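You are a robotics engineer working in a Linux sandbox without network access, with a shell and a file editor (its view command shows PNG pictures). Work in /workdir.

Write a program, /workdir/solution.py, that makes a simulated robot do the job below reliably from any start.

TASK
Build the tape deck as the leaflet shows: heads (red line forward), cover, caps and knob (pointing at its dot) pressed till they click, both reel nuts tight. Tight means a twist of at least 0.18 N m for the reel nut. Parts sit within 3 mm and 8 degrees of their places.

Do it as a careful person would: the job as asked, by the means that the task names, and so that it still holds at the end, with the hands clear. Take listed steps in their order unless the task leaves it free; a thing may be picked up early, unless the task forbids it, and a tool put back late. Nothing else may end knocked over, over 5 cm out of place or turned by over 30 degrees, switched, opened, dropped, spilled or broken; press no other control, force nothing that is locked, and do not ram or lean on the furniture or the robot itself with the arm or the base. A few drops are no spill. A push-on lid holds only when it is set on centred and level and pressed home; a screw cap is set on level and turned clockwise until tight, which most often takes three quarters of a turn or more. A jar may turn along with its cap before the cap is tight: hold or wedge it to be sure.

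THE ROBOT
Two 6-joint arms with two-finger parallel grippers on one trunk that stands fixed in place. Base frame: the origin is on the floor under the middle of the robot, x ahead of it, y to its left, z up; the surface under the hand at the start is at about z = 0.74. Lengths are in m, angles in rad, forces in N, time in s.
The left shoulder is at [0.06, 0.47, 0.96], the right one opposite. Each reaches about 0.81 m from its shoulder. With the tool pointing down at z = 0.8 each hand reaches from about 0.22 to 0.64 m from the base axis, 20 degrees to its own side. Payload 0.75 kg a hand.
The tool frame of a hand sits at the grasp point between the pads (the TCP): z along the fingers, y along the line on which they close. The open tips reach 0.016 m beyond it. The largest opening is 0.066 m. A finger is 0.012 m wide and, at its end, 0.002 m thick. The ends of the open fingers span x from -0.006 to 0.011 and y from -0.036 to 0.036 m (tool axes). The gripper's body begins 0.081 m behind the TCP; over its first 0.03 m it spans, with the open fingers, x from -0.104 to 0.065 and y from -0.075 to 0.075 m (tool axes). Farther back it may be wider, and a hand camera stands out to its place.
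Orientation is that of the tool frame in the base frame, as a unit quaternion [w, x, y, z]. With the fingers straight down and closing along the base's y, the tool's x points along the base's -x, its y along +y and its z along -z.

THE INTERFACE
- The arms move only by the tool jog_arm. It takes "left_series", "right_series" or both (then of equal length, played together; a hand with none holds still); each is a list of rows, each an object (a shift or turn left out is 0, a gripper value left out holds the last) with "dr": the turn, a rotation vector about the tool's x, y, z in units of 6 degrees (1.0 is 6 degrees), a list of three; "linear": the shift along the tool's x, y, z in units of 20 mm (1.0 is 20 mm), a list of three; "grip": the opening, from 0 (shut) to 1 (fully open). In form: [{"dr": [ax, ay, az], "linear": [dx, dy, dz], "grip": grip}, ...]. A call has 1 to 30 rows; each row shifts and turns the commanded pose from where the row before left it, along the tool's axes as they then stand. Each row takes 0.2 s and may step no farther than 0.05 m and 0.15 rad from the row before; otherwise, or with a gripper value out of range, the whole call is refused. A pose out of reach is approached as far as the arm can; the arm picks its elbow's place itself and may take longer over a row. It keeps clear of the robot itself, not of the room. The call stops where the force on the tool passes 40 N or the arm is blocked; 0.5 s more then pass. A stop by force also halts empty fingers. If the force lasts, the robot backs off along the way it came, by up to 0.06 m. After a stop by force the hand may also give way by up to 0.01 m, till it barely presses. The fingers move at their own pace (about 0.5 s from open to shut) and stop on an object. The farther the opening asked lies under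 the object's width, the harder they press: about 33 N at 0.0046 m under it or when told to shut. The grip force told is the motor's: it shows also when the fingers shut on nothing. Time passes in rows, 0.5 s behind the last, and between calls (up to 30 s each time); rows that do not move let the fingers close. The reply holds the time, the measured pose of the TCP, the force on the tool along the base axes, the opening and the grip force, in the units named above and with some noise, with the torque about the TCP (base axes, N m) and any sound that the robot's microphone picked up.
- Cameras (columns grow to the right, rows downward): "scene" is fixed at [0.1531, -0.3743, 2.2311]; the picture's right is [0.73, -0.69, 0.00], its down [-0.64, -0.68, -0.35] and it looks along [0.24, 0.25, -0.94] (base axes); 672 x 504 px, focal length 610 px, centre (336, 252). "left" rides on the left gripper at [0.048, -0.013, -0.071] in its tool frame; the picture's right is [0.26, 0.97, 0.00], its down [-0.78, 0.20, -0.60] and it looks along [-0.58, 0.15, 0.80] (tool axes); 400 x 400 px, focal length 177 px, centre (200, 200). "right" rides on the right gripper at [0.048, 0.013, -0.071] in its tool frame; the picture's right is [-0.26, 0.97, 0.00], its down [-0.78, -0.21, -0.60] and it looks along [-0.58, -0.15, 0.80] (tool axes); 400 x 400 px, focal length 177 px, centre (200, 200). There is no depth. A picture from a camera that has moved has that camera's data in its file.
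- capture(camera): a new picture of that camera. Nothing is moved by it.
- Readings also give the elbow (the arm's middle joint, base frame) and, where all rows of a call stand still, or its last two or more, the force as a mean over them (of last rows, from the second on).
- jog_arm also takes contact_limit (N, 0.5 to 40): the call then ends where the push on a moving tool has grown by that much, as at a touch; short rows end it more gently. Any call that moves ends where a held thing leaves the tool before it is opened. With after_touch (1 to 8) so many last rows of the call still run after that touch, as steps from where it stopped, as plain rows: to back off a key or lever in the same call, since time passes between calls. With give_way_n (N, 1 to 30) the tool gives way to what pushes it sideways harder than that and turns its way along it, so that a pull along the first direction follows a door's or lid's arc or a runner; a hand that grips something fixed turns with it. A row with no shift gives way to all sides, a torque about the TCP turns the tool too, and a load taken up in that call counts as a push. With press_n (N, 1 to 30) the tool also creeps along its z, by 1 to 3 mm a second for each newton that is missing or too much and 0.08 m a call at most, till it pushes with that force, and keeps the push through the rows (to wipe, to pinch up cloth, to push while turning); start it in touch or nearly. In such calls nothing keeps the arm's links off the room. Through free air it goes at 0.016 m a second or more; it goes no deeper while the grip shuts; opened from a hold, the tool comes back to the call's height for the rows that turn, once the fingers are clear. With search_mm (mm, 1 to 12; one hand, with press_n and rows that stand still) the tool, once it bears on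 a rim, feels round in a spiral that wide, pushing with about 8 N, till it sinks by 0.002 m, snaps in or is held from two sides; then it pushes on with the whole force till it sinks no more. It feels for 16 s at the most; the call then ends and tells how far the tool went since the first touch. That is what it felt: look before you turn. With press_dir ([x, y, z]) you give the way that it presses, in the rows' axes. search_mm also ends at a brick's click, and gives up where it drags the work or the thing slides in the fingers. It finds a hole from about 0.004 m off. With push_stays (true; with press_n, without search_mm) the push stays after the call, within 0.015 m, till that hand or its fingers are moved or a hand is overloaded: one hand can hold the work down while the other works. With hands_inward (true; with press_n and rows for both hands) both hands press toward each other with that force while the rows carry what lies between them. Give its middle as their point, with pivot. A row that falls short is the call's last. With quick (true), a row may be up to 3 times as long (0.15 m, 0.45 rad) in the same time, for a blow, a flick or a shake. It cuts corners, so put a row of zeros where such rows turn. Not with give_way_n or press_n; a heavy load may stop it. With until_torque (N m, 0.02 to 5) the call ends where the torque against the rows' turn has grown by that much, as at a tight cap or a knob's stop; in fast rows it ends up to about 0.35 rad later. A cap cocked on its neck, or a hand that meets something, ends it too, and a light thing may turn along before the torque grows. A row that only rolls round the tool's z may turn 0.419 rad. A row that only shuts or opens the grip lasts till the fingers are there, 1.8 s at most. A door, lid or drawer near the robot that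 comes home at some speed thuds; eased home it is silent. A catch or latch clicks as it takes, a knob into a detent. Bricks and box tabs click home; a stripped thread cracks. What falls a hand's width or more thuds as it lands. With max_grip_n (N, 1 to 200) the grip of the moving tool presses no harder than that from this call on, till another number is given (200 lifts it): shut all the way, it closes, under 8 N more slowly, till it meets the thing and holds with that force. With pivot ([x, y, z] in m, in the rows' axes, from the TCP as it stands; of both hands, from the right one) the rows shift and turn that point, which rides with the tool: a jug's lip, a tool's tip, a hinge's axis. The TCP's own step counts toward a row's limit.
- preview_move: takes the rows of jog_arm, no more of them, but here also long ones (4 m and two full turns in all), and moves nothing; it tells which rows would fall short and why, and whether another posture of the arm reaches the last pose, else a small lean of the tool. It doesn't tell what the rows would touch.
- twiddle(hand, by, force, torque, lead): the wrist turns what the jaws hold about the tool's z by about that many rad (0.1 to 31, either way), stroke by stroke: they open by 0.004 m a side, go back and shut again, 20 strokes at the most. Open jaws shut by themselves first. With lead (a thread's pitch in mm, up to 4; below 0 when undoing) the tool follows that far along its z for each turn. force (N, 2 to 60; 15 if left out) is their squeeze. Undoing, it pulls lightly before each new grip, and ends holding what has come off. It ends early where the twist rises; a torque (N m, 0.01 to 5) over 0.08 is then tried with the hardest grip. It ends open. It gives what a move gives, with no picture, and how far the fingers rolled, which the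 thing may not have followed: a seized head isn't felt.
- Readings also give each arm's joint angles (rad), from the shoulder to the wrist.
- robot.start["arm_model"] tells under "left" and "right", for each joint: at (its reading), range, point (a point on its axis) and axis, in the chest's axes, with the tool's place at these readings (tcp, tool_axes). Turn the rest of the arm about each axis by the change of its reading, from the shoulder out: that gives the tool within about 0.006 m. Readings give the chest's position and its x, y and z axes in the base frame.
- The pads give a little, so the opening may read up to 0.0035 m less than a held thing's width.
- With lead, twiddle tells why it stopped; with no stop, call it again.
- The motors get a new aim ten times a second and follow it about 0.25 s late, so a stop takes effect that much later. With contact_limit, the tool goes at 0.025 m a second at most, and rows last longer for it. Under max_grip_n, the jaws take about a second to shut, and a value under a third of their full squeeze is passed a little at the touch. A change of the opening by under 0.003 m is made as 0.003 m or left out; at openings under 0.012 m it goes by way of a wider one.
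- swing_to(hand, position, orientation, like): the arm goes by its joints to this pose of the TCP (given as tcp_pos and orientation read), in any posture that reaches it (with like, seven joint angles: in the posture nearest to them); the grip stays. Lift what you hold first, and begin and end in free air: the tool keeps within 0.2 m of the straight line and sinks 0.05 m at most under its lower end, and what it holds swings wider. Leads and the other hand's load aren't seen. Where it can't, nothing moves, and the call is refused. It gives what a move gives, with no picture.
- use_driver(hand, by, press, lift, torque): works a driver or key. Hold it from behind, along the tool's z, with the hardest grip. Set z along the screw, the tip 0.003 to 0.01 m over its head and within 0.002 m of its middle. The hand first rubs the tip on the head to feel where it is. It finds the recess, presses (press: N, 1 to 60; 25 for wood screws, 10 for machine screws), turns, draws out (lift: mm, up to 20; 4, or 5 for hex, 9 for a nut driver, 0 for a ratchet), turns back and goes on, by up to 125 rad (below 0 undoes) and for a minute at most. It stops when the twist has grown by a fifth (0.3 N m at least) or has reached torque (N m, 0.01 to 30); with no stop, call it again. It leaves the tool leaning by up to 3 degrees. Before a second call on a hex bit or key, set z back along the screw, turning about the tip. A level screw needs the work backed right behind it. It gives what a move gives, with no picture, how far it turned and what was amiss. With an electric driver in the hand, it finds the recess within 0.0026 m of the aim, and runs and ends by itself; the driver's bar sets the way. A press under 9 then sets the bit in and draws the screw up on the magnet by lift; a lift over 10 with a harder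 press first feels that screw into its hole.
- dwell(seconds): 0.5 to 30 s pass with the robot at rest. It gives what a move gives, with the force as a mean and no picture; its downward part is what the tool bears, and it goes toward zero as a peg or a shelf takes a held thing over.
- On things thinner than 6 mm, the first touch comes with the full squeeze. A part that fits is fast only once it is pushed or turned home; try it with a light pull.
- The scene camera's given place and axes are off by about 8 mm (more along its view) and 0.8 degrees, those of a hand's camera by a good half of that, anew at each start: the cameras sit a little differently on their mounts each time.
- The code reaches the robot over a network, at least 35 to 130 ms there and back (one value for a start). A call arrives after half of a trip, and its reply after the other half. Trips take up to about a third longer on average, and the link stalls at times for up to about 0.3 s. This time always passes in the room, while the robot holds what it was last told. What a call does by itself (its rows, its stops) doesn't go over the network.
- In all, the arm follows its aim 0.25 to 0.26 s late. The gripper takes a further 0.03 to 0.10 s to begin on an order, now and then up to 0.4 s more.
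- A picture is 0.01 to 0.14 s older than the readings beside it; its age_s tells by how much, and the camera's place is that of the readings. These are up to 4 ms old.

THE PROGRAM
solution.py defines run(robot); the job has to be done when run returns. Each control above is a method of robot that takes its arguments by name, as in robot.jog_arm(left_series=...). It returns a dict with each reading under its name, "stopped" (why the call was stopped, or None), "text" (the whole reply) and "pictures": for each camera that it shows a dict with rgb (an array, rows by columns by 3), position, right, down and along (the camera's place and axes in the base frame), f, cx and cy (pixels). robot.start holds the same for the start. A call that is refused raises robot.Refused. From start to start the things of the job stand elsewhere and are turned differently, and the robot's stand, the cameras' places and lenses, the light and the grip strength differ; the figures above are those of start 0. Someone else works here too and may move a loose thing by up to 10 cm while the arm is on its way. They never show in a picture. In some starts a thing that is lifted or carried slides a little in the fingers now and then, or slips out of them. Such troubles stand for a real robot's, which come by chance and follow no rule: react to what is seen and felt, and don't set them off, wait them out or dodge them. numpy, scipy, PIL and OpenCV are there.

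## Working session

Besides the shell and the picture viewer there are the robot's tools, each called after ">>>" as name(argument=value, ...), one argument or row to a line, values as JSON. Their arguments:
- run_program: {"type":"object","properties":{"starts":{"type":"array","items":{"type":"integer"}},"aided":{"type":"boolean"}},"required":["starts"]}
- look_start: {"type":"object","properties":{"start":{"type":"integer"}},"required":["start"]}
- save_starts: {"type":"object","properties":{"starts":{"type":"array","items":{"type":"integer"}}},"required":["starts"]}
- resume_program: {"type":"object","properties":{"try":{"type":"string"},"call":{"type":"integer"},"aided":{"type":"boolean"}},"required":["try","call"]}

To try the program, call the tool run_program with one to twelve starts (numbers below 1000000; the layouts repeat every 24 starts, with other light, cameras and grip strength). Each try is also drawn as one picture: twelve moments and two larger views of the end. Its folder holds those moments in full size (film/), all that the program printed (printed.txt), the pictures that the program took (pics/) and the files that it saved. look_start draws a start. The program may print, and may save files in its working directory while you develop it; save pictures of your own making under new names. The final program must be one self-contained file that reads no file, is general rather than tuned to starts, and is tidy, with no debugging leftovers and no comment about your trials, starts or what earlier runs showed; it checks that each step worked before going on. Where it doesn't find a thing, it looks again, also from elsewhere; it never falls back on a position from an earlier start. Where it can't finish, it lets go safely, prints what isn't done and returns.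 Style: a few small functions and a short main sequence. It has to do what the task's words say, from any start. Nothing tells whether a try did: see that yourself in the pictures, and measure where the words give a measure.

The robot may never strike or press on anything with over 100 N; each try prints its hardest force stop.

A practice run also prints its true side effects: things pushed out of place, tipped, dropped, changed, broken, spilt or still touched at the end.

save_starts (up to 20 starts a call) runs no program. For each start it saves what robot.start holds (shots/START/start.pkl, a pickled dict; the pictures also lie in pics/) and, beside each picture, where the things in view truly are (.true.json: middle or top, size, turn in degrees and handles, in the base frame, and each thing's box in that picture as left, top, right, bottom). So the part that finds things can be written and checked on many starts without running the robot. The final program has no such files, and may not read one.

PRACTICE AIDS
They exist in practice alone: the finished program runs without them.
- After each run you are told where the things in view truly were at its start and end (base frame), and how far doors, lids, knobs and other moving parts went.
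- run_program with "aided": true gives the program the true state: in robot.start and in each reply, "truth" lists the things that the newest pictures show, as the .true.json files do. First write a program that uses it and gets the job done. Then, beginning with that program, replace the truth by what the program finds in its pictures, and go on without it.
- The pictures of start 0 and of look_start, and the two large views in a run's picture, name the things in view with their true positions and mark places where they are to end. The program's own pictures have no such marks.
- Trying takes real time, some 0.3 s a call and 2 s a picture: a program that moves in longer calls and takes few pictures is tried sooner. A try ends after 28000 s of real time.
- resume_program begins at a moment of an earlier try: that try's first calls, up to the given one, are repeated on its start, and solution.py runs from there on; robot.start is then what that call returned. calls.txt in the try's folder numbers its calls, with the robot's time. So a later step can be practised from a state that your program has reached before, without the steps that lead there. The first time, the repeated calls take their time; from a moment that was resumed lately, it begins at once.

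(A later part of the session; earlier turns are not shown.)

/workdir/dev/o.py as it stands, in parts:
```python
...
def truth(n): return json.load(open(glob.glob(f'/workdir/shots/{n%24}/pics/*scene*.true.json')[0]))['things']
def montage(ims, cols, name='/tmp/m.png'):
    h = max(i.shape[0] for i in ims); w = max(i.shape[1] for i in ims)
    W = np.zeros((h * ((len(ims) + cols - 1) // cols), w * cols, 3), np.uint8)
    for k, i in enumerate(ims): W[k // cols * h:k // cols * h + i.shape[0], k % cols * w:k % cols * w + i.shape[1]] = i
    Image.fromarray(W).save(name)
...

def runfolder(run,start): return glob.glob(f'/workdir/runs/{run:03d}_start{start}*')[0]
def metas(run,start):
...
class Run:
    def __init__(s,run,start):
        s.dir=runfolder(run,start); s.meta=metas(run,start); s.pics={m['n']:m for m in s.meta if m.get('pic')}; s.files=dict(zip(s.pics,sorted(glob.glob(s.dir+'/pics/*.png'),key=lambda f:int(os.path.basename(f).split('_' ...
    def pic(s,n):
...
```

>>> run_program(
  starts=[156,157,158,159,160,161,162,163,164,165,166,167],
)

```text
start 156: the program ran to its end; ended at 2887 s after 1415 calls; force stops 0; side effects: none; picture: runs/045_start156/film.png
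truly, at the start (base frame, m): reel table middle [0.735, 0.396, 0.748], turned 1.0 degrees; full reel middle [0.61, 0.234, 0.782], turned -101.0 degrees; reel table middle [0.672, -0.427, 0.748], turned 83.0 degrees; empty reel middle [0.633, -0.329, 0.782], turned -78.0 degrees; roller spacer middle [0.391, 0.384, 0.745], turned 40.0 degrees; guide roller middle [0.538, -0.362, 0.747], turned 156.0 degrees; roller spacer middle [0.536, 0.334, 0.745], turned -13.0 degrees; guide roller middle [0.383, -0.251, 0.747], turned -163.0 degrees; roller spacer middle [0.604, 0.387, 0.745], turned -125.0 degrees; pinch roller middle [0.375, -0.378, 0.753], turned 140.0 degrees; reel nut middle [0.419, -0.496, 0.749], turned 147.0 degrees; reel nut middle [0.524, -0.413, 0.749], turned 107.0 degrees; roller cap middle [0.343, -0.178, 0.746], turned -179.0 degrees; roller cap middle [0.322, -0.335, 0.746], turned 76.0 degrees; roller cap middle [0.435, -0.381, 0.758], turned 167.0 degrees; erase head middle [0.463, 0.216, 0.758], turned -73.0 degrees
truly, at the end (base frame, m): full reel middle [0.583, 0.03, 0.837], turned -41.0 degrees; reel table middle [0.583, -0.13, 0.823], turned 21.0 degrees; empty reel middle [0.583, -0.13, 0.837], turned -150.0 degrees; guide roller middle [0.485, -0.188, 0.832], turned 95.0 degrees; guide roller middle [0.485, 0.088, 0.832], turned 110.0 degrees; pinch roller middle [0.433, -0.144, 0.832], turned -73.0 degrees; reel nut middle [0.583, -0.13, 0.852], turned 96.0 degrees; reel nut middle [0.583, 0.03, 0.852], turned 163.0 degrees; roller cap middle [0.485, 0.088, 0.847], turned 148.0 degrees; roller cap middle [0.433, -0.144, 0.847], turned 127.0 degrees; roller cap middle [0.485, -0.188, 0.847], turned 111.0 degrees; head cover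 middle [0.457, -0.038, 0.833], turned -90.0 degrees; speed knob middle [0.422, 0.075, 0.825], turned -93.0 degrees
The erase head is fitted.
The record head is fitted.
The play head is fitted.
Trouble with the cover: it has slipped out of the fingers.
The cover is fitted.
The knob is fitted.
The spacer is fitted.
Trouble with the spacer: it has slipped out of the fingers.
The spacer is fitted.
The spacer is fitted.
The guide roller is fitted.
The guide roller is fitted.
The pinch roller is fitted.
The cap is fitted.
The cap is fitted.
The cap is fitted.
The reel table is fitted.
The reel table is fitted.
The full reel is fitted.
The empty reel is fitted.
The reel nut is fitted.
The reel nut is fitted.

start 157: the program ran to its end; ended at 2466 s after 1149 calls; force stops 0; side effects: none; picture: runs/045_start157/film.png
truly, at the start (base frame, m): reel table middle [0.637, 0.329, 0.748], turned 136.0 degrees; full reel middle [0.607, 0.088, 0.782], turned -142.0 degrees; reel table middle [0.347, -0.717, 0.748], turned 77.0 degrees; empty reel middle [0.523, -0.505, 0.782], turned -63.0 degrees; roller spacer middle [0.46, 0.077, 0.745], turned 109.0 degrees; guide roller middle [0.424, -0.57, 0.747], turned -175.0 degrees; roller spacer middle [0.482, 0.183, 0.745], turned 85.0 degrees; guide roller middle [0.51, -0.405, 0.747], turned -143.0 degrees; roller spacer middle [0.248, 0.006, 0.745], turned -64.0 degrees; pinch roller middle [0.321, -0.588, 0.759], turned 127.0 degrees; reel nut middle [0.268, -0.569, 0.749], turned -4.0 degrees; reel nut middle [0.378, -0.605, 0.761], turned -90.0 degrees; roller cap middle [0.234, -0.364, 0.746], turned 75.0 degrees; roller cap middle [0.246, -0.441, 0.746], turned -9.0 degrees; roller cap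 middle [0.225, -0.55, 0.746], turned -55.0 degrees; erase head middle [0.379, 0.063, 0.758], turned -87.0 degrees
truly, at the end (base frame, m): full reel middle [0.483, -0.12, 0.837], turned 145.0 degrees; reel table middle [0.483, -0.28, 0.823], turned 24.0 degrees; empty reel middle [0.483, -0.28, 0.837], turned 150.0 degrees; guide roller middle [0.385, -0.338, 0.832], turned 5.0 degrees; guide roller middle [0.385, -0.062, 0.832], turned 89.0 degrees; pinch roller middle [0.333, -0.294, 0.832], turned -86.0 degrees; reel nut middle [0.483, -0.28, 0.852], turned 56.0 degrees; reel nut middle [0.483, -0.12, 0.852], turned 102.0 degrees; roller cap middle [0.385, -0.062, 0.847], turned -114.0 degrees; roller cap middle [0.385, -0.338, 0.847], turned -13.0 degrees; roller cap middle [0.333, -0.294, 0.847], turned -32.0 degrees; head cover middle [0.357, -0.188, 0.833], turned -90.0 degrees; speed knob middle [0.322, -0.075, 0.825], turned -92.0 degrees
The erase head is fitted.
Trouble with the record head: it does not go in.
The record head is fitted.
The play head is fitted.
The cover is fitted.
The knob is fitted.
The spacer is fitted.
The spacer is fitted.
Trouble with the spacer: it has slipped out of the fingers.
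The spacer is fitted.
The guide roller is fitted.
The guide roller is fitted.
The pinch roller is fitted.
The cap is fitted.
The cap is fitted.
The cap is fitted.
The reel table is fitted.
The reel table is fitted.
The full reel is fitted.
The empty reel is fitted.
The reel nut is fitted.
The reel nut is fitted.

start 158: the program ran to its end; ended at 2953 s after 1464 calls; force stops 0; side effects: none; picture: runs/045_start158/film.png
truly, at the start (base frame, m): reel table middle [0.688, 0.336, 0.748], turned 55.0 degrees; full reel middle [0.523, 0.32, 0.782], turned -116.0 degrees; reel table middle [0.475, -0.472, 0.748], turned 90.0 degrees; empty reel middle [0.548, -0.288, 0.782], turned -69.0 degrees; roller spacer middle [0.615, 0.23, 0.745], turned 149.0 degrees; roller spacer middle [0.62, 0.109, 0.745], turned -125.0 degrees; guide roller middle [0.461, -0.367, 0.747], turned -30.0 degrees; roller spacer middle [0.377, 0.286, 0.747], turned 83.0 degrees; pinch roller middle [0.417, -0.478, 0.747], turned -6.0 degrees; reel nut middle [0.379, -0.431, 0.754], turned 30.0 degrees; roller cap middle [0.229, -0.133, 0.746], turned 155.0 degrees; roller cap middle [0.236, -0.293, 0.746], turned -66.0 degrees; roller cap middle [0.23, -0.357, 0.746], turned -14.0 degrees; erase head middle [0.432, 0.237, 0.75], turned 89.0 degrees; record head middle [0.605, 0.313, 0.75], turned 11.0 degrees; play head middle [0.443, 0.383, 0.75], turned -159.0 degrees
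truly, at the end (base frame, m): full reel middle [0.475, 0.08, 0.837], turned -119.0 degrees; reel table middle [0.475, -0.08, 0.823], turned 169.0 degrees; empty reel middle [0.475, -0.08, 0.837], turned -164.0 degrees; guide roller middle [0.377, 0.138, 0.832], turned -102.0 degrees; guide roller middle [0.377, -0.138, 0.832], turned -114.0 degrees; pinch roller middle [0.325, -0.094, 0.832], turned -31.0 degrees; reel nut middle [0.475, -0.08, 0.852], turned 110.0 degrees; reel nut middle [0.475, 0.08, 0.852], turned 62.0 degrees; roller cap middle [0.377, 0.138, 0.847], turned -23.0 degrees; roller cap middle [0.377, -0.138, 0.847], turned -31.0 degrees; roller cap middle [0.325, -0.094, 0.847], turned 12.0 degrees; head cover middle [0.349, 0.012, 0.833], turned -90.0 degrees; speed knob middle [0.314, 0.125, 0.825], turned -90.0 degrees
Trouble with the erase head: it has slipped out of the fingers.
The erase head is fitted.
The record head is fitted.
The play head is fitted.
The cover is fitted.
The knob is fitted.
The spacer is fitted.
The spacer is fitted.
Trouble with the spacer: it has slipped out of the fingers.
The spacer is fitted.
The guide roller is fitted.
The guide roller is fitted.
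The pinch roller is fitted.
The cap is fitted.
The cap is fitted.
The cap is fitted.
The reel table is fitted.
The reel table is fitted.
The full reel is fitted.
The empty reel is fitted.
The reel nut is fitted.
The reel nut is fitted.

start 159: the program ran to its end; ended at 3263 s after 1578 calls; force stops 0; side effects: none; picture: runs/045_start159/film.png
truly, at the start (base frame, m): reel table middle [0.719, 0.316, 0.748], turned -162.0 degrees; full reel middle [0.596, 0.223, 0.782], turned -84.0 degrees; reel table middle [0.552, -0.431, 0.748], turned -173.0 degrees; empty reel middle [0.601, -0.345, 0.782], turned -63.0 degrees; roller spacer middle [0.632, 0.35, 0.745], turned 36.0 degrees; guide roller middle [0.275, -0.256, 0.747], turned 132.0 degrees; roller spacer middle [0.272, 0.142, 0.745], turned -20.0 degrees; guide roller middle [0.547, -0.513, 0.747], turned -132.0 degrees; roller spacer middle [0.498, 0.274, 0.745], turned 160.0 degrees; pinch roller middle [0.347, -0.338, 0.747], turned -178.0 degrees; reel nut middle [0.293, -0.497, 0.749], turned -177.0 degrees; reel nut middle [0.391, -0.517, 0.749], turned 142.0 degrees; roller cap middle [0.3, -0.306, 0.746], turned 130.0 degrees; roller cap middle [0.312, -0.386, 0.746], turned -100.0 degrees; roller cap middle [0.31, -0.426, 0.746], turned -67.0 degrees; erase head middle [0.501, 0.161, 0.75], turned 71.0 degrees
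truly, at the end (base frame, m): full reel middle [0.533, 0.03, 0.837], turned -86.0 degrees; reel table middle [0.533, -0.13, 0.823], turned 139.0 degrees; empty reel middle [0.533, -0.13, 0.837], turned -151.0 degrees; guide roller middle [0.435, 0.088, 0.832], turned 105.0 degrees; guide roller middle [0.435, -0.188, 0.832], turned -66.0 degrees; pinch roller middle [0.383, -0.144, 0.832], turned -158.0 degrees; reel nut middle [0.533, -0.13, 0.852], turned 60.0 degrees; reel nut middle [0.533, 0.03, 0.852], turned 124.0 degrees; roller cap middle [0.435, 0.088, 0.847], turned 100.0 degrees; roller cap middle [0.435, -0.188, 0.847], turned -2.0 degrees; roller cap middle [0.383, -0.144, 0.847], turned 28.0 degrees; head cover middle [0.407, -0.038, 0.833], turned -90.0 degrees; speed knob middle [0.372, 0.075, 0.825], turned -91.0 degrees
The erase head is fitted.
The record head is fitted.
The play head is fitted.
The cover is fitted.
Trouble with the knob: no place for the knob.
The knob is fitted.
The spacer is fitted.
The spacer is fitted.
The spacer is fitted.
The guide roller is fitted.
The guide roller is fitted.
The pinch roller is fitted.
The cap is fitted.
The cap is fitted.
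The cap is fitted.
The reel table is fitted.
The reel table is fitted.
The full reel is fitted.
The empty reel is fitted.
The reel nut is fitted.
The reel nut is fitted.

start 160: the program ran to its end; ended at 2908 s after 1409 calls; force stops 0; side effects: none; picture: runs/045_start160/film.png
truly, at the start (base frame, m): reel table middle [0.631, 0.295, 0.748], turned -91.0 degrees; full reel middle [0.564, 0.187, 0.782], turned -102.0 degrees; reel table middle [0.715, -0.494, 0.748], turned -112.0 degrees; empty reel middle [0.544, -0.457, 0.782], turned -83.0 degrees; roller spacer middle [0.71, 0.212, 0.745], turned -9.0 degrees; guide roller middle [0.648, -0.207, 0.747], turned -26.0 degrees; roller spacer middle [0.422, 0.199, 0.757], turned 145.0 degrees; guide roller middle [0.33, -0.402, 0.753], turned 22.0 degrees; roller spacer middle [0.266, 0.18, 0.745], turned 175.0 degrees; pinch roller middle [0.509, -0.639, 0.747], turned 113.0 degrees; reel nut middle [0.396, -0.599, 0.754], turned -10.0 degrees; reel nut middle [0.498, -0.537, 0.749], turned -77.0 degrees; roller cap middle [0.303, -0.362, 0.746], turned 4.0 degrees; roller cap middle [0.278, -0.486, 0.746], turned 116.0 degrees; roller cap middle [0.319, -0.466, 0.746], turned 4.0 degrees; erase head middle [0.619, 0.087, 0.75], turned 80.0 degrees
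truly, at the end (base frame, m): reel table middle [0.523, -0.074, 0.823], turned -80.0 degrees; full reel middle [0.523, -0.074, 0.837], turned -92.0 degrees; reel table middle [0.519, -0.234, 0.823], turned 173.0 degrees; empty reel middle [0.519, -0.234, 0.837], turned 150.0 degrees; guide roller middle [0.426, -0.014, 0.832], turned -33.0 degrees; roller spacer middle [0.426, -0.014, 0.82], turned -58.0 degrees; guide roller middle [0.42, -0.289, 0.832], turned 112.0 degrees; pinch roller middle [0.369, -0.244, 0.832], turned 96.0 degrees; reel nut middle [0.519, -0.234, 0.852], turned 150.0 degrees; reel nut middle [0.523, -0.074, 0.852], turned 16.0 degrees; roller cap middle [0.426, -0.013, 0.847], turned 71.0 degrees; roller cap middle [0.369, -0.244, 0.847], turned -163.0 degrees; roller cap middle [0.42, -0.289, 0.847], turned 40.0 degrees; head cover middle [0.395, -0.139, 0.833], turned -91.0 degrees; speed knob middle [0.363, -0.024, 0.825], turned -94.0 degrees
The erase head is fitted.
The record head is fitted.
The play head is fitted.
The cover is fitted.
The knob is fitted.
The spacer is fitted.
The spacer is fitted.
The spacer is fitted.
The guide roller is fitted.
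The guide roller is fitted.
The pinch roller is fitted.
The cap is fitted.
The cap is fitted.
The cap is fitted.
The reel table is fitted.
The reel table is fitted.
The full reel is fitted.
Trouble with the empty reel: the fingers did not close on it properly.
The empty reel is fitted.
The reel nut is fitted.
The reel nut is fitted.

start 161: the program ran to its end; ended at 3174 s after 1626 calls; force stops 0; side effects: none; picture: runs/045_start161/film.png
truly, at the start (base frame, m): reel table middle [0.634, 0.353, 0.748], turned 153.0 degrees; full reel middle [0.583, 0.24, 0.782], turned -136.0 degrees; reel table middle [0.29, -0.308, 0.748], turned 108.0 degrees; empty reel middle [0.579, -0.343, 0.782], turned -63.0 degrees; roller spacer middle [0.397, 0.367, 0.745], turned 43.0 degrees; guide roller middle [0.641, -0.086, 0.747], turned 104.0 degrees; roller spacer middle [0.28, -0.077, 0.745], turned -41.0 degrees; guide roller middle [0.557, -0.425, 0.747], turned 36.0 degrees; roller spacer middle [0.333, 0.398, 0.745], turned -53.0 degrees; pinch roller middle [0.307, -0.388, 0.747], turned -12.0 degrees; reel nut middle [0.411, -0.445, 0.761], turned -151.0 degrees; reel nut middle [0.457, -0.505, 0.749], turned -50.0 degrees; roller cap middle [0.354, -0.282, 0.758], turned 46.0 degrees; roller cap middle [0.356, -0.324, 0.758], turned -129.0 degrees; roller cap middle [0.328, -0.514, 0.746], turned 39.0 degrees; erase head middle [0.524, 0.155, 0.75], turned 97.0 degrees
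truly, at the end (base frame, m): full reel middle [0.524, 0.023, 0.837], turned 164.0 degrees; reel table middle [0.52, -0.136, 0.823], turned -63.0 degrees; empty reel middle [0.521, -0.136, 0.837], turned -42.0 degrees; guide roller middle [0.426, 0.083, 0.832], turned 90.0 degrees; guide roller middle [0.421, -0.193, 0.832], turned 159.0 degrees; pinch roller middle [0.37, -0.148, 0.832], turned -91.0 degrees; reel nut middle [0.523, 0.023, 0.852], turned 80.0 degrees; reel nut middle [0.52, -0.137, 0.852], turned -4.0 degrees; roller cap middle [0.426, 0.083, 0.847], turned 47.0 degrees; roller cap middle [0.421, -0.193, 0.847], turned 122.0 degrees; roller cap middle [0.37, -0.148, 0.847], turned -20.0 degrees; head cover middle [0.396, -0.042, 0.833], turned -91.0 degrees; speed knob middle [0.363, 0.071, 0.825], turned -92.0 degrees
The erase head is fitted.
The record head is fitted.
The play head is fitted.
The cover is fitted.
The knob is fitted.
The spacer is fitted.
The spacer is fitted.
The spacer is fitted.
The guide roller is fitted.
The guide roller is fitted.
The pinch roller is fitted.
The cap is fitted.
The cap is fitted.
The cap is fitted.
The reel table is fitted.
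The reel table is fitted.
The full reel is fitted.
The empty reel is fitted.
The reel nut is fitted.
The reel nut is fitted.

start 162: the program ran to its end; ended at 2382 s after 1100 calls; force stops 0; side effects: none; picture: runs/045_start162/film.png
truly, at the start (base frame, m): reel table middle [0.234, 0.23, 0.748], turned -143.0 degrees; full reel middle [0.527, 0.177, 0.782], turned -106.0 degrees; reel table middle [0.553, -0.597, 0.748], turned 83.0 degrees; empty reel middle [0.582, -0.398, 0.782], turned -91.0 degrees; roller spacer middle [0.345, 0.245, 0.757], turned 77.0 degrees; guide roller middle [0.563, -0.311, 0.747], turned 68.0 degrees; roller spacer middle [0.37, 0.384, 0.745], turned -76.0 degrees; guide roller middle [0.304, -0.382, 0.752], turned 123.0 degrees; roller spacer middle [0.677, 0.225, 0.745], turned 164.0 degrees; pinch roller middle [0.369, -0.582, 0.747], turned -128.0 degrees; reel nut middle [0.245, -0.524, 0.749], turned 147.0 degrees; reel nut middle [0.438, -0.526, 0.756], turned 124.0 degrees; roller cap middle [0.254, -0.285, 0.746], turned -62.0 degrees; roller cap middle [0.348, -0.39, 0.758], turned -95.0 degrees; roller cap middle [0.326, -0.468, 0.758], turned -138.0 degrees; erase head middle [0.382, 0.146, 0.758], turned -88.0 degrees
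truly, at the end (base frame, m): reel table middle [0.483, -0.02, 0.823], turned 55.0 degrees; full reel middle [0.483, -0.02, 0.837], turned -100.0 degrees; reel table middle [0.483, -0.18, 0.823], turned 136.0 degrees; empty reel middle [0.483, -0.18, 0.837], turned -99.0 degrees; roller spacer middle [0.385, 0.038, 0.82], turned 118.0 degrees; guide roller middle [0.385, 0.038, 0.832], turned -133.0 degrees; guide roller middle [0.385, -0.238, 0.832], turned -148.0 degrees; pinch roller middle [0.333, -0.194, 0.832], turned -8.0 degrees; reel nut middle [0.483, -0.18, 0.852], turned -49.0 degrees; reel nut middle [0.483, -0.02, 0.852], turned 167.0 degrees; roller cap middle [0.385, 0.038, 0.847], turned -137.0 degrees; roller cap middle [0.385, -0.238, 0.847], turned 49.0 degrees; roller cap middle [0.333, -0.194, 0.847], turned 115.0 degrees; head cover middle [0.357, -0.088, 0.833], turned -90.0 degrees; speed knob middle [0.322, 0.025, 0.825], turned -92.0 degrees
The erase head is fitted.
The record head is fitted.
The play head is fitted.
The cover is fitted.
The knob is fitted.
The spacer is fitted.
The spacer is fitted.
The spacer is fitted.
The guide roller is fitted.
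The guide roller is fitted.
The pinch roller is fitted.
The cap is fitted.
The cap is fitted.
The cap is fitted.
The reel table is fitted.
The reel table is fitted.
The full reel is fitted.
The empty reel is fitted.
The reel nut is fitted.
The reel nut is fitted.

start 163: the program ran to its end; ended at 2590 s after 1254 calls; force stops 0; side effects: none; picture: runs/045_start163/film.png
truly, at the start (base frame, m): reel table middle [0.37, 0.359, 0.748], turned -22.0 degrees; full reel middle [0.638, 0.054, 0.782], turned -108.0 degrees; reel table middle [0.653, -0.637, 0.748], turned 39.0 degrees; empty reel middle [0.587, -0.525, 0.782], turned -67.0 degrees; roller spacer middle [0.505, -0.037, 0.745], turned -141.0 degrees; guide roller middle [0.472, -0.459, 0.759], turned -38.0 degrees; roller spacer middle [0.465, 0.207, 0.745], turned -34.0 degrees; guide roller middle [0.288, -0.479, 0.747], turned -13.0 degrees; roller spacer middle [0.6, 0.215, 0.745], turned -83.0 degrees; pinch roller middle [0.48, -0.565, 0.754], turned -114.0 degrees; reel nut middle [0.345, -0.617, 0.761], turned 26.0 degrees; reel nut middle [0.4, -0.719, 0.749], turned 41.0 degrees; roller cap middle [0.342, -0.496, 0.746], turned -43.0 degrees; roller cap middle [0.294, -0.541, 0.746], turned 84.0 degrees; roller cap middle [0.297, -0.588, 0.746], turned -27.0 degrees; erase head middle [0.524, 0.04, 0.75], turned 17.0 degrees
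truly, at the end (base frame, m): reel table middle [0.533, -0.33, 0.823], turned -86.0 degrees; full reel middle [0.533, -0.17, 0.837], turned -103.0 degrees; reel table middle [0.533, -0.17, 0.823], turned 20.0 degrees; empty reel middle [0.533, -0.33, 0.837], turned -91.0 degrees; roller spacer middle [0.435, -0.112, 0.82], turned -151.0 degrees; guide roller middle [0.435, -0.112, 0.832], turned -161.0 degrees; guide roller middle [0.435, -0.388, 0.832], turned -33.0 degrees; pinch roller middle [0.383, -0.344, 0.832], turned -113.0 degrees; reel nut middle [0.533, -0.17, 0.852], turned -75.0 degrees; reel nut middle [0.533, -0.33, 0.852], turned -125.0 degrees; roller cap middle [0.435, -0.112, 0.847], turned -34.0 degrees; roller cap middle [0.435, -0.388, 0.847], turned -55.0 degrees; roller cap middle [0.383, -0.344, 0.847], turned -58.0 degrees; head cover middle [0.407, -0.238, 0.833], turned -90.0 degrees; speed knob middle [0.372, -0.125, 0.825], turned -93.0 degrees
The erase head is fitted.
The record head is fitted.
The play head is fitted.
The cover is fitted.
The knob is fitted.
The spacer is fitted.
The spacer is fitted.
The spacer is fitted.
The guide roller is fitted.
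The guide roller is fitted.
The pinch roller is fitted.
The cap is fitted.
The cap is fitted.
The cap is fitted.
The reel table is fitted.
The reel table is fitted.
The full reel is fitted.
The empty reel is fitted.
The reel nut is fitted.
The reel nut is fitted.

start 164: the program ran to its end; ended at 3674 s after 1767 calls; force stops 0; side effects: none; picture: runs/045_start164/film.png
truly, at the start (base frame, m): reel table middle [0.531, 0.272, 0.748], turned -78.0 degrees; full reel middle [0.682, 0.094, 0.782], turned -108.0 degrees; reel table middle [0.65, -0.669, 0.748], turned -169.0 degrees; empty reel middle [0.615, -0.487, 0.782], turned -70.0 degrees; roller spacer middle [0.368, 0.099, 0.745], turned 157.0 degrees; guide roller middle [0.659, -0.412, 0.747], turned 28.0 degrees; roller spacer middle [0.552, 0.332, 0.745], turned -42.0 degrees; guide roller middle [0.576, -0.694, 0.747], turned 154.0 degrees; roller spacer middle [0.608, 0.302, 0.745], turned 6.0 degrees; pinch roller middle [0.486, -0.664, 0.747], turned 121.0 degrees; reel nut middle [0.38, -0.605, 0.761], turned -116.0 degrees; reel nut middle [0.543, -0.589, 0.749], turned 179.0 degrees; roller cap middle [0.441, -0.434, 0.758], turned 154.0 degrees; roller cap middle [0.4, -0.474, 0.758], turned -89.0 degrees; roller cap middle [0.374, -0.539, 0.758], turned -136.0 degrees; erase head middle [0.482, 0.046, 0.758], turned -88.0 degrees
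truly, at the end (base frame, m): full reel middle [0.583, -0.12, 0.837], turned -103.0 degrees; reel table middle [0.583, -0.28, 0.823], turned 131.0 degrees; empty reel middle [0.583, -0.28, 0.837], turned -83.0 degrees; guide roller middle [0.485, -0.062, 0.832], turned -42.0 degrees; guide roller middle [0.485, -0.338, 0.832], turned -20.0 degrees; pinch roller middle [0.433, -0.294, 0.832], turned 104.0 degrees; reel nut middle [0.583, -0.28, 0.852], turned -176.0 degrees; reel nut middle [0.583, -0.12, 0.852], turned 153.0 degrees; roller cap middle [0.485, -0.062, 0.847], turned -90.0 degrees; roller cap middle [0.485, -0.338, 0.847], turned 125.0 degrees; roller cap middle [0.433, -0.294, 0.847], turned 172.0 degrees; head cover middle [0.457, -0.188, 0.833], turned -90.0 degrees; speed knob middle [0.422, -0.075, 0.825], turned -90.0 degrees
Trouble with the erase head: it does not go in.
The erase head is fitted.
The record head is fitted.
The play head is fitted.
The cover is fitted.
The knob is fitted.
The spacer is fitted.
The spacer is fitted.
The spacer is fitted.
The guide roller is fitted.
The guide roller is fitted.
The pinch roller is fitted.
The cap is fitted.
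The cap is fitted.
The cap is fitted.
The reel table is fitted.
The reel table is fitted.
The full reel is fitted.
Trouble with the empty reel: the fingers did not close on it properly.
Trouble with the empty reel: the fingers did not close on it properly.
Trouble with the empty reel: it is hemmed in.
Trouble with the empty reel: it is hemmed in.
Trouble with the empty reel: it is hemmed in.
Trouble with the empty reel: it is hemmed in.
Trouble with the empty reel: it is hemmed in.
Trouble with the empty reel: it is hemmed in.
Trouble with the empty reel: it is hemmed in.
Trouble with the empty reel: it is hemmed in.
Trouble with the empty reel: it is hemmed in.
The empty reel is fitted.
The reel nut is fitted.
The reel nut is fitted.

start 165: the program ran to its end; ended at 2567 s after 1288 calls; force stops 0; side effects: none; picture: runs/045_start165/film.png
truly, at the start (base frame, m): reel table middle [0.62, 0.36, 0.748], turned 134.0 degrees; full reel middle [0.616, 0.18, 0.782], turned -84.0 degrees; reel table middle [0.65, -0.593, 0.748], turned 24.0 degrees; empty reel middle [0.682, -0.398, 0.782], turned -40.0 degrees; roller spacer middle [0.56, 0.288, 0.745], turned -21.0 degrees; guide roller middle [0.658, -0.53, 0.747], turned 87.0 degrees; roller spacer middle [0.352, 0.215, 0.745], turned -160.0 degrees; guide roller middle [0.536, -0.498, 0.747], turned -135.0 degrees; roller spacer middle [0.359, 0.358, 0.745], turned -140.0 degrees; pinch roller middle [0.431, -0.517, 0.759], turned -7.0 degrees; reel nut middle [0.422, -0.571, 0.749], turned -17.0 degrees; reel nut middle [0.477, -0.496, 0.761], turned -92.0 degrees; roller cap middle [0.355, -0.368, 0.746], turned 63.0 degrees; roller cap middle [0.419, -0.343, 0.758], turned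 -109.0 degrees; roller cap middle [0.349, -0.312, 0.746], turned -25.0 degrees; erase head middle [0.526, 0.105, 0.75], turned 91.0 degrees
truly, at the end (base frame, m): full reel middle [0.583, -0.02, 0.837], turned -27.0 degrees; reel table middle [0.583, -0.181, 0.823], turned 12.0 degrees; empty reel middle [0.584, -0.18, 0.837], turned -43.0 degrees; guide roller middle [0.485, -0.238, 0.832], turned -2.0 degrees; guide roller middle [0.486, 0.038, 0.832], turned 157.0 degrees; pinch roller middle [0.433, -0.194, 0.832], turned 18.0 degrees; reel nut middle [0.583, -0.18, 0.852], turned -100.0 degrees; reel nut middle [0.583, -0.02, 0.852], turned 5.0 degrees; roller cap middle [0.433, -0.194, 0.847], turned 148.0 degrees; roller cap middle [0.485, -0.238, 0.847], turned -3.0 degrees; roller cap middle [0.485, 0.038, 0.847], turned 51.0 degrees; head cover middle [0.457, -0.088, 0.833], turned -90.0 degrees; speed knob middle [0.422, 0.025, 0.825], turned -91.0 degrees
The erase head is fitted.
The record head is fitted.
The play head is fitted.
The cover is fitted.
The knob is fitted.
The spacer is fitted.
The spacer is fitted.
The spacer is fitted.
The guide roller is fitted.
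The guide roller is fitted.
The pinch roller is fitted.
The cap is fitted.
The cap is fitted.
The cap is fitted.
The reel table is fitted.
The reel table is fitted.
The full reel is fitted.
The empty reel is fitted.
Trouble with the reel nut: the right arm does not get where it should.
The reel nut is fitted.
The reel nut is fitted.

start 166: the program ran to its end; ended at 2058 s after 1114 calls; force stops 0; side effects: none; picture: runs/045_start166/film.png
truly, at the start (base frame, m): reel table middle [0.597, 0.355, 0.748], turned -109.0 degrees; full reel middle [0.695, 0.227, 0.782], turned -101.0 degrees; reel table middle [0.684, -0.504, 0.748], turned -78.0 degrees; empty reel middle [0.663, -0.327, 0.782], turned -69.0 degrees; roller spacer middle [0.375, -0.048, 0.745], turned 33.0 degrees; guide roller middle [0.373, -0.179, 0.747], turned -128.0 degrees; roller spacer middle [0.483, 0.244, 0.757], turned 73.0 degrees; guide roller middle [0.634, -0.409, 0.747], turned 116.0 degrees; roller spacer middle [0.419, 0.309, 0.757], turned 162.0 degrees; pinch roller middle [0.413, -0.37, 0.747], turned -106.0 degrees; reel nut middle [0.443, -0.514, 0.749], turned -95.0 degrees; reel nut middle [0.55, -0.509, 0.761], turned 177.0 degrees; roller cap middle [0.378, -0.268, 0.746], turned 173.0 degrees; roller cap middle [0.491, -0.372, 0.758], turned -63.0 degrees; roller cap middle [0.507, -0.433, 0.758], turned -91.0 degrees; erase head middle [0.458, 0.212, 0.758], turned -92.0 degrees
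truly, at the end (base frame, m): reel table middle [0.597, 0.355, 0.748], turned -109.0 degrees; full reel middle [0.695, 0.227, 0.782], turned -101.0 degrees; reel table middle [0.684, -0.504, 0.748], turned -78.0 degrees; empty reel middle [0.663, -0.327, 0.782], turned -69.0 degrees; roller spacer middle [0.375, -0.048, 0.745], turned 33.0 degrees; guide roller middle [0.373, -0.179, 0.747], turned -128.0 degrees; roller spacer middle [0.482, 0.244, 0.757], turned 72.0 degrees; guide roller middle [0.634, -0.409, 0.747], turned 116.0 degrees; roller spacer middle [0.419, 0.309, 0.757], turned 162.0 degrees; pinch roller middle [0.413, -0.37, 0.747], turned -106.0 degrees; reel nut middle [0.443, -0.514, 0.749], turned -95.0 degrees; reel nut middle [0.55, -0.509, 0.761], turned 177.0 degrees; roller cap middle [0.378, -0.268, 0.746], turned 173.0 degrees; roller cap middle [0.491, -0.372, 0.758], turned -63.0 degrees; roller cap middle [0.507, -0.433, 0.758], turned -91.0 degrees; erase head middle [0.507, -0.001, 0.831], turned -90.0 degrees
The erase head is fitted.
The record head is fitted.
The play head is fitted.
Trouble with the cover: a pose is out of reach.
Trouble with the cover: the fingers did not close on it properly.
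Trouble with the cover: it is hemmed in.
Trouble with the cover: it is hemmed in.
Trouble with the cover: it is hemmed in.
Stopped: no cover is to be found within reach. Not fitted: cover, knob, spacer, spacer, spacer, guide roller, guide roller, pinch roller, cap, cap, cap, reel table, reel table, full reel, empty reel, reel nut, reel nut.

start 167: the program ran to its end; ended at 3333 s after 1585 calls; force stops 1, the hardest at 40 N; side effects: none; picture: runs/045_start167/film.png
truly, at the start (base frame, m): reel table middle [0.725, 0.359, 0.748], turned 104.0 degrees; full reel middle [0.63, 0.19, 0.782], turned -130.0 degrees; reel table middle [0.575, -0.504, 0.748], turned 83.0 degrees; empty reel middle [0.615, -0.385, 0.782], turned -65.0 degrees; roller spacer middle [0.357, -0.041, 0.745], turned 140.0 degrees; guide roller middle [0.522, -0.372, 0.753], turned 76.0 degrees; roller spacer middle [0.564, 0.325, 0.745], turned -31.0 degrees; guide roller middle [0.658, -0.311, 0.747], turned -47.0 degrees; roller spacer middle [0.336, -0.147, 0.745], turned 66.0 degrees; pinch roller middle [0.342, -0.471, 0.747], turned 90.0 degrees; reel nut middle [0.422, -0.536, 0.754], turned -2.0 degrees; reel nut middle [0.495, -0.566, 0.749], turned 145.0 degrees; roller cap middle [0.353, -0.295, 0.746], turned 47.0 degrees; roller cap middle [0.366, -0.414, 0.746], turned 173.0 degrees; roller cap middle [0.465, -0.469, 0.758], turned 108.0 degrees; erase head middle [0.544, 0.124, 0.75], turned 28.0 degrees
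truly, at the end (base frame, m): full reel middle [0.584, -0.02, 0.837], turned -132.0 degrees; reel table middle [0.583, -0.18, 0.823], turned 91.0 degrees; empty reel middle [0.583, -0.18, 0.837], turned -152.0 degrees; guide roller middle [0.485, -0.238, 0.832], turned 17.0 degrees; guide roller middle [0.485, 0.038, 0.832], turned -57.0 degrees; roller spacer middle [0.485, -0.238, 0.82], turned -66.0 degrees; pinch roller middle [0.433, -0.194, 0.832], turned 156.0 degrees; reel nut middle [0.583, -0.02, 0.852], turned 79.0 degrees; reel nut middle [0.583, -0.18, 0.852], turned -62.0 degrees; roller cap middle [0.485, 0.038, 0.847], turned 10.0 degrees; roller cap middle [0.485, -0.238, 0.847], turned -24.0 degrees; roller cap middle [0.433, -0.194, 0.847], turned 73.0 degrees; head cover middle [0.457, -0.088, 0.833], turned -90.0 degrees; speed knob middle [0.422, 0.025, 0.825], turned -89.0 degrees
Trouble with the erase head: it has slipped out of the fingers.
The erase head is fitted.
The record head is fitted.
The play head is fitted.
The cover is fitted.
Trouble with the knob: no place for the knob.
The knob is fitted.
Trouble with the spacer: the left hand has met something.
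The spacer is fitted.
The spacer is fitted.
The spacer is fitted.
The guide roller is fitted.
The guide roller is fitted.
The pinch roller is fitted.
The cap is fitted.
Trouble with the cap: it has slipped out of the fingers.
The cap is fitted.
The cap is fitted.
Trouble with the reel table: it has slipped out of the fingers.
The reel table is fitted.
The reel table is fitted.
The full reel is fitted.
The empty reel is fitted.
The reel nut is fitted.
The reel nut is fitted.
```

```bash
cd /workdir; ls runs/045_start166 runs/045_start166/film; head -5 runs/045_start166/calls.txt; cat runs/045_start166/printed.txt
```

```text
runs/045_start166:
calls.txt
film
film.png
pics
printed.txt
solution.py

runs/045_start166/film:
00_0s.png
01_48s.png
02_98s.png
03_190s.png
04_299s.png
05_472s.png
06_733s.png
07_905s.png
08_1123s.png
09_1389s.png
10_1713s.png
11_2058s.png
1 2.2 s jog_arm
2 5.7 s jog_arm
3 5.8 s capture
4 9.7 s jog_arm
5 9.8 s capture
The erase head is fitted.
The record head is fitted.
The play head is fitted.
Trouble with the cover: a pose is out of reach.
Trouble with the cover: the fingers did not close on it properly.
Trouble with the cover: it is hemmed in.
Trouble with the cover: it is hemmed in.
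Trouble with the cover: it is hemmed in.
Stopped: no cover is to be found within reach. Not fitted: cover, knob, spacer, spacer, spacer, guide roller, guide roller, pinch roller, cap, cap, cap, reel table, reel table, full reel, empty reel, reel nut, reel nut.
```

View /workdir/runs/045_start166/film.png

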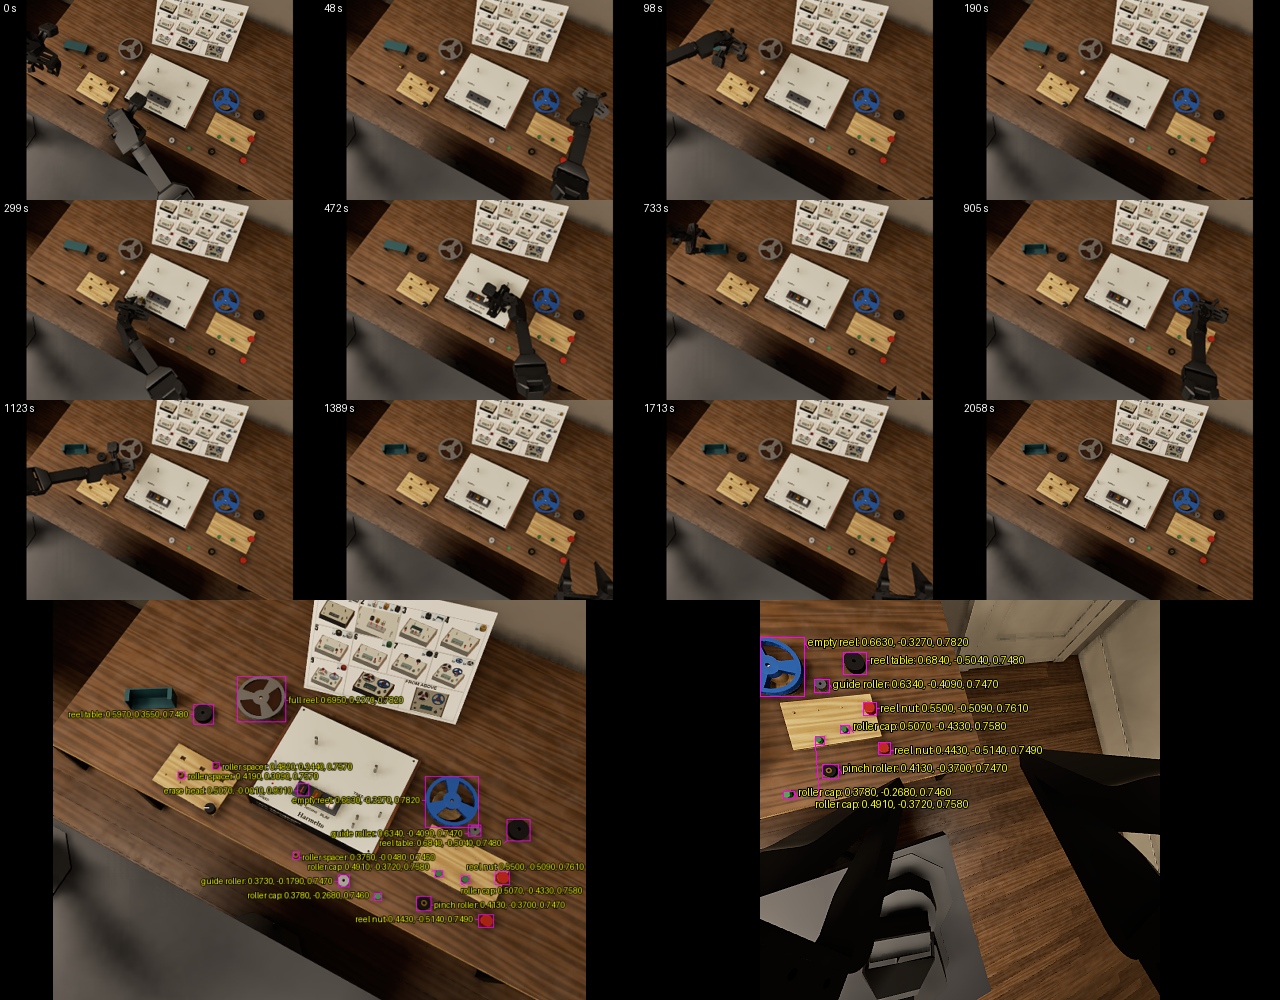

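```bash
cd /workdir && awk '$2>480 && $2<740' runs/045_start166/calls.txt | awk '{printf "%s:%s:%s ", $1,$2,substr($4,1,3)} END {print ""}'; ls runs/045_start166/pics | head -8; ls runs/045_start166/pics | wc -l; cat dev/v.py | head -30
```

```text
255:497.6:jog 256:498.7:jog 257:499.9:jog 258:501.4:jog 259:502.4:jog 260:504.7:jog 261:504.8:cap 262:509.5:jog 263:509.6:cap 264:514.1:jog 265:515.1:jog 266:518.6:jog 267:518.8:cap 268:523.2:jog 269:523.4:cap 270:529.4:jog 271:529.6:cap 272:532.6:jog 273:532.8:cap 274:535.3:jog 275:535.4:cap 276:536.5:jog 277:537.9:jog 278:539.5:jog 279:541.2:jog 280:542.8:jog 281:544.4:jog 282:546.1:jog 283:547.5:jog 284:549.0:jog 285:550.5:jog 286:550.6:cap 287:554.7:jog 288:554.9:cap 289:556.2:jog 290:557.8:jog 291:559.4:jog 292:561.1:jog 293:571.6:jog 294:572.9:jog 295:573.0:cap 296:574.2:jog 297:575.9:jog 298:577.5:jog 299:579.1:jog 300:580.8:jog 301:590.0:jog 302:591.3:jog 303:591.4:cap 304:592.5:jog 305:594.1:jog 306:595.8:jog 307:597.4:jog 308:599.1:jog 309:600.7:jog 310:602.3:jog 311:604.0:jog 312:616.2:jog 313:617.9:jog 314:618.0:cap 315:619.4:jog 316:625.5:jog 317:625.6:cap 318:627.1:jog 319:628.8:jog 320:630.0:jog 321:631.1:jog 322:632.5:jog 323:633.6:jog 324:637.2:jog 325:641.1:jog 326:641.2:cap 327:645.0:jog 328:645.8:jog 329:649.6:jog 330:649.8:cap 331:650.6:jog 332:653.1:jog 333:655.2:jog 334:655.3:cap 335:658.5:jog 336:658.7:cap 337:662.3:jog 338:662.4:cap 339:667.8:jog 340:668.0:cap 341:669.2:jog 342:670.5:jog 343:672.1:jog 344:673.8:jog 345:675.8:jog 346:676.9:jog 347:677.9:jog 348:679.3:jog 349:680.2:jog 350:681.6:jog 351:685.7:jog 352:689.4:jog 353:689.5:cap 354:693.2:jog 355:694.0:jog 356:698.3:jog 357:698.4:cap 358:699.3:jog 359:700.9:jog 360:701.1:cap 361:701.9:jog 362:708.6:jog 363:709.6:jog 364:709.8:cap 365:710.6:jog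 366:713.0:jog 367:713.2:cap 368:717.3:jog 369:721.0:jog 370:724.7:jog 371:724.8:cap 372:728.5:jog 373:729.3:jog 374:732.8:jog 375:732.9:cap 376:733.8:jog 377:735.2:jog 378:735.4:cap 379:736.2:jog 380:739.1:jog 381:739.2:cap 
000_left.json
000_left.png
000_right.json
000_right.png
000_scene.json
000_scene.png
004_right.json
004_right.png
712
"""v.py run start n[,n..] ...: the pictures behind the notes at these calls, with the fitted shape."""
exec(open('/workdir/dev/o.py').read())
ims=[]; run=int(sys.argv[1]); size=int(os.environ.get('S',170)); cols=int(os.environ.get('C',8))
for a in sys.argv[2:]:
    s,ns=a.split(':'); R=Run(run,int(s))
    for n in map(int,ns.split(',')):
        for m in [m for m in R.meta if m['n']==n and not m.get('pic')]:
            kind=[m[k] for k in('inspected','examined','watched','gauge') if k in m][0]; sh=SHAPES[kind]
            for v in m.get('views',[n]):
                p=R.pic(v); M=m.get('pose',m.get('seen'))
                if 'gauge' in m: p.from_hand()
                ims.append(show(sh,M,p,'%s %d %s %.2f'%(s,v,kind[:6],m['score']),size) if not os.environ.get('RAW') else overlay(p,text='%s %d %s'%(s,v,kind[:6]),centre=M[:3,3],rad=sh.size.max()*.6+float(os.environ['RAW']),size=size,gamma=.8))
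montage(ims,cols)
```

```bash
cd /workdir && cat > dev/p.py <<'EOF'
"""p.py run start from to: raw pictures taken between two calls of a tidy run."""
import sys,glob,os,cv2,numpy as np
run,start,a,b=map(int,sys.argv[1:5]); d=glob.glob(f'/workdir/runs/{run:03d}_start{start}*')[0]
S=int(os.environ.get('S',260)); C=int(os.environ.get('C',6))
caps=[int(l.split()[0]) for l in open(d+'/calls.txt') if 'capture' in l]
fs=sorted(glob.glob(d+'/pics/*.png'),key=lambda f:int(os.path.basename(f).split('_')[0]))[-len(caps):]
ims=[]
for n,f in zip(caps,fs):
    if a<=n<=b:
        im=cv2.resize((255*(cv2.imread(f)/255)**.8).astype(np.uint8),(S,S),interpolation=cv2.INTER_AREA); cv2.putText(im,'%d %s'%(n,os.path.basename(f)[-9:-4].strip('_')),(3,14),0,.5,(0,255,255),1); ims.append(im)
ims+=[ims[0]*0]*(-len(ims)%C)
cv2.imwrite('/tmp/m.png',np.vstack([np.hstack(ims[i:i+C]) for i in range(0,len(ims),C)]))
EOF
python3 dev/p.py 45 166 266 354
```

```text
(no output)
```

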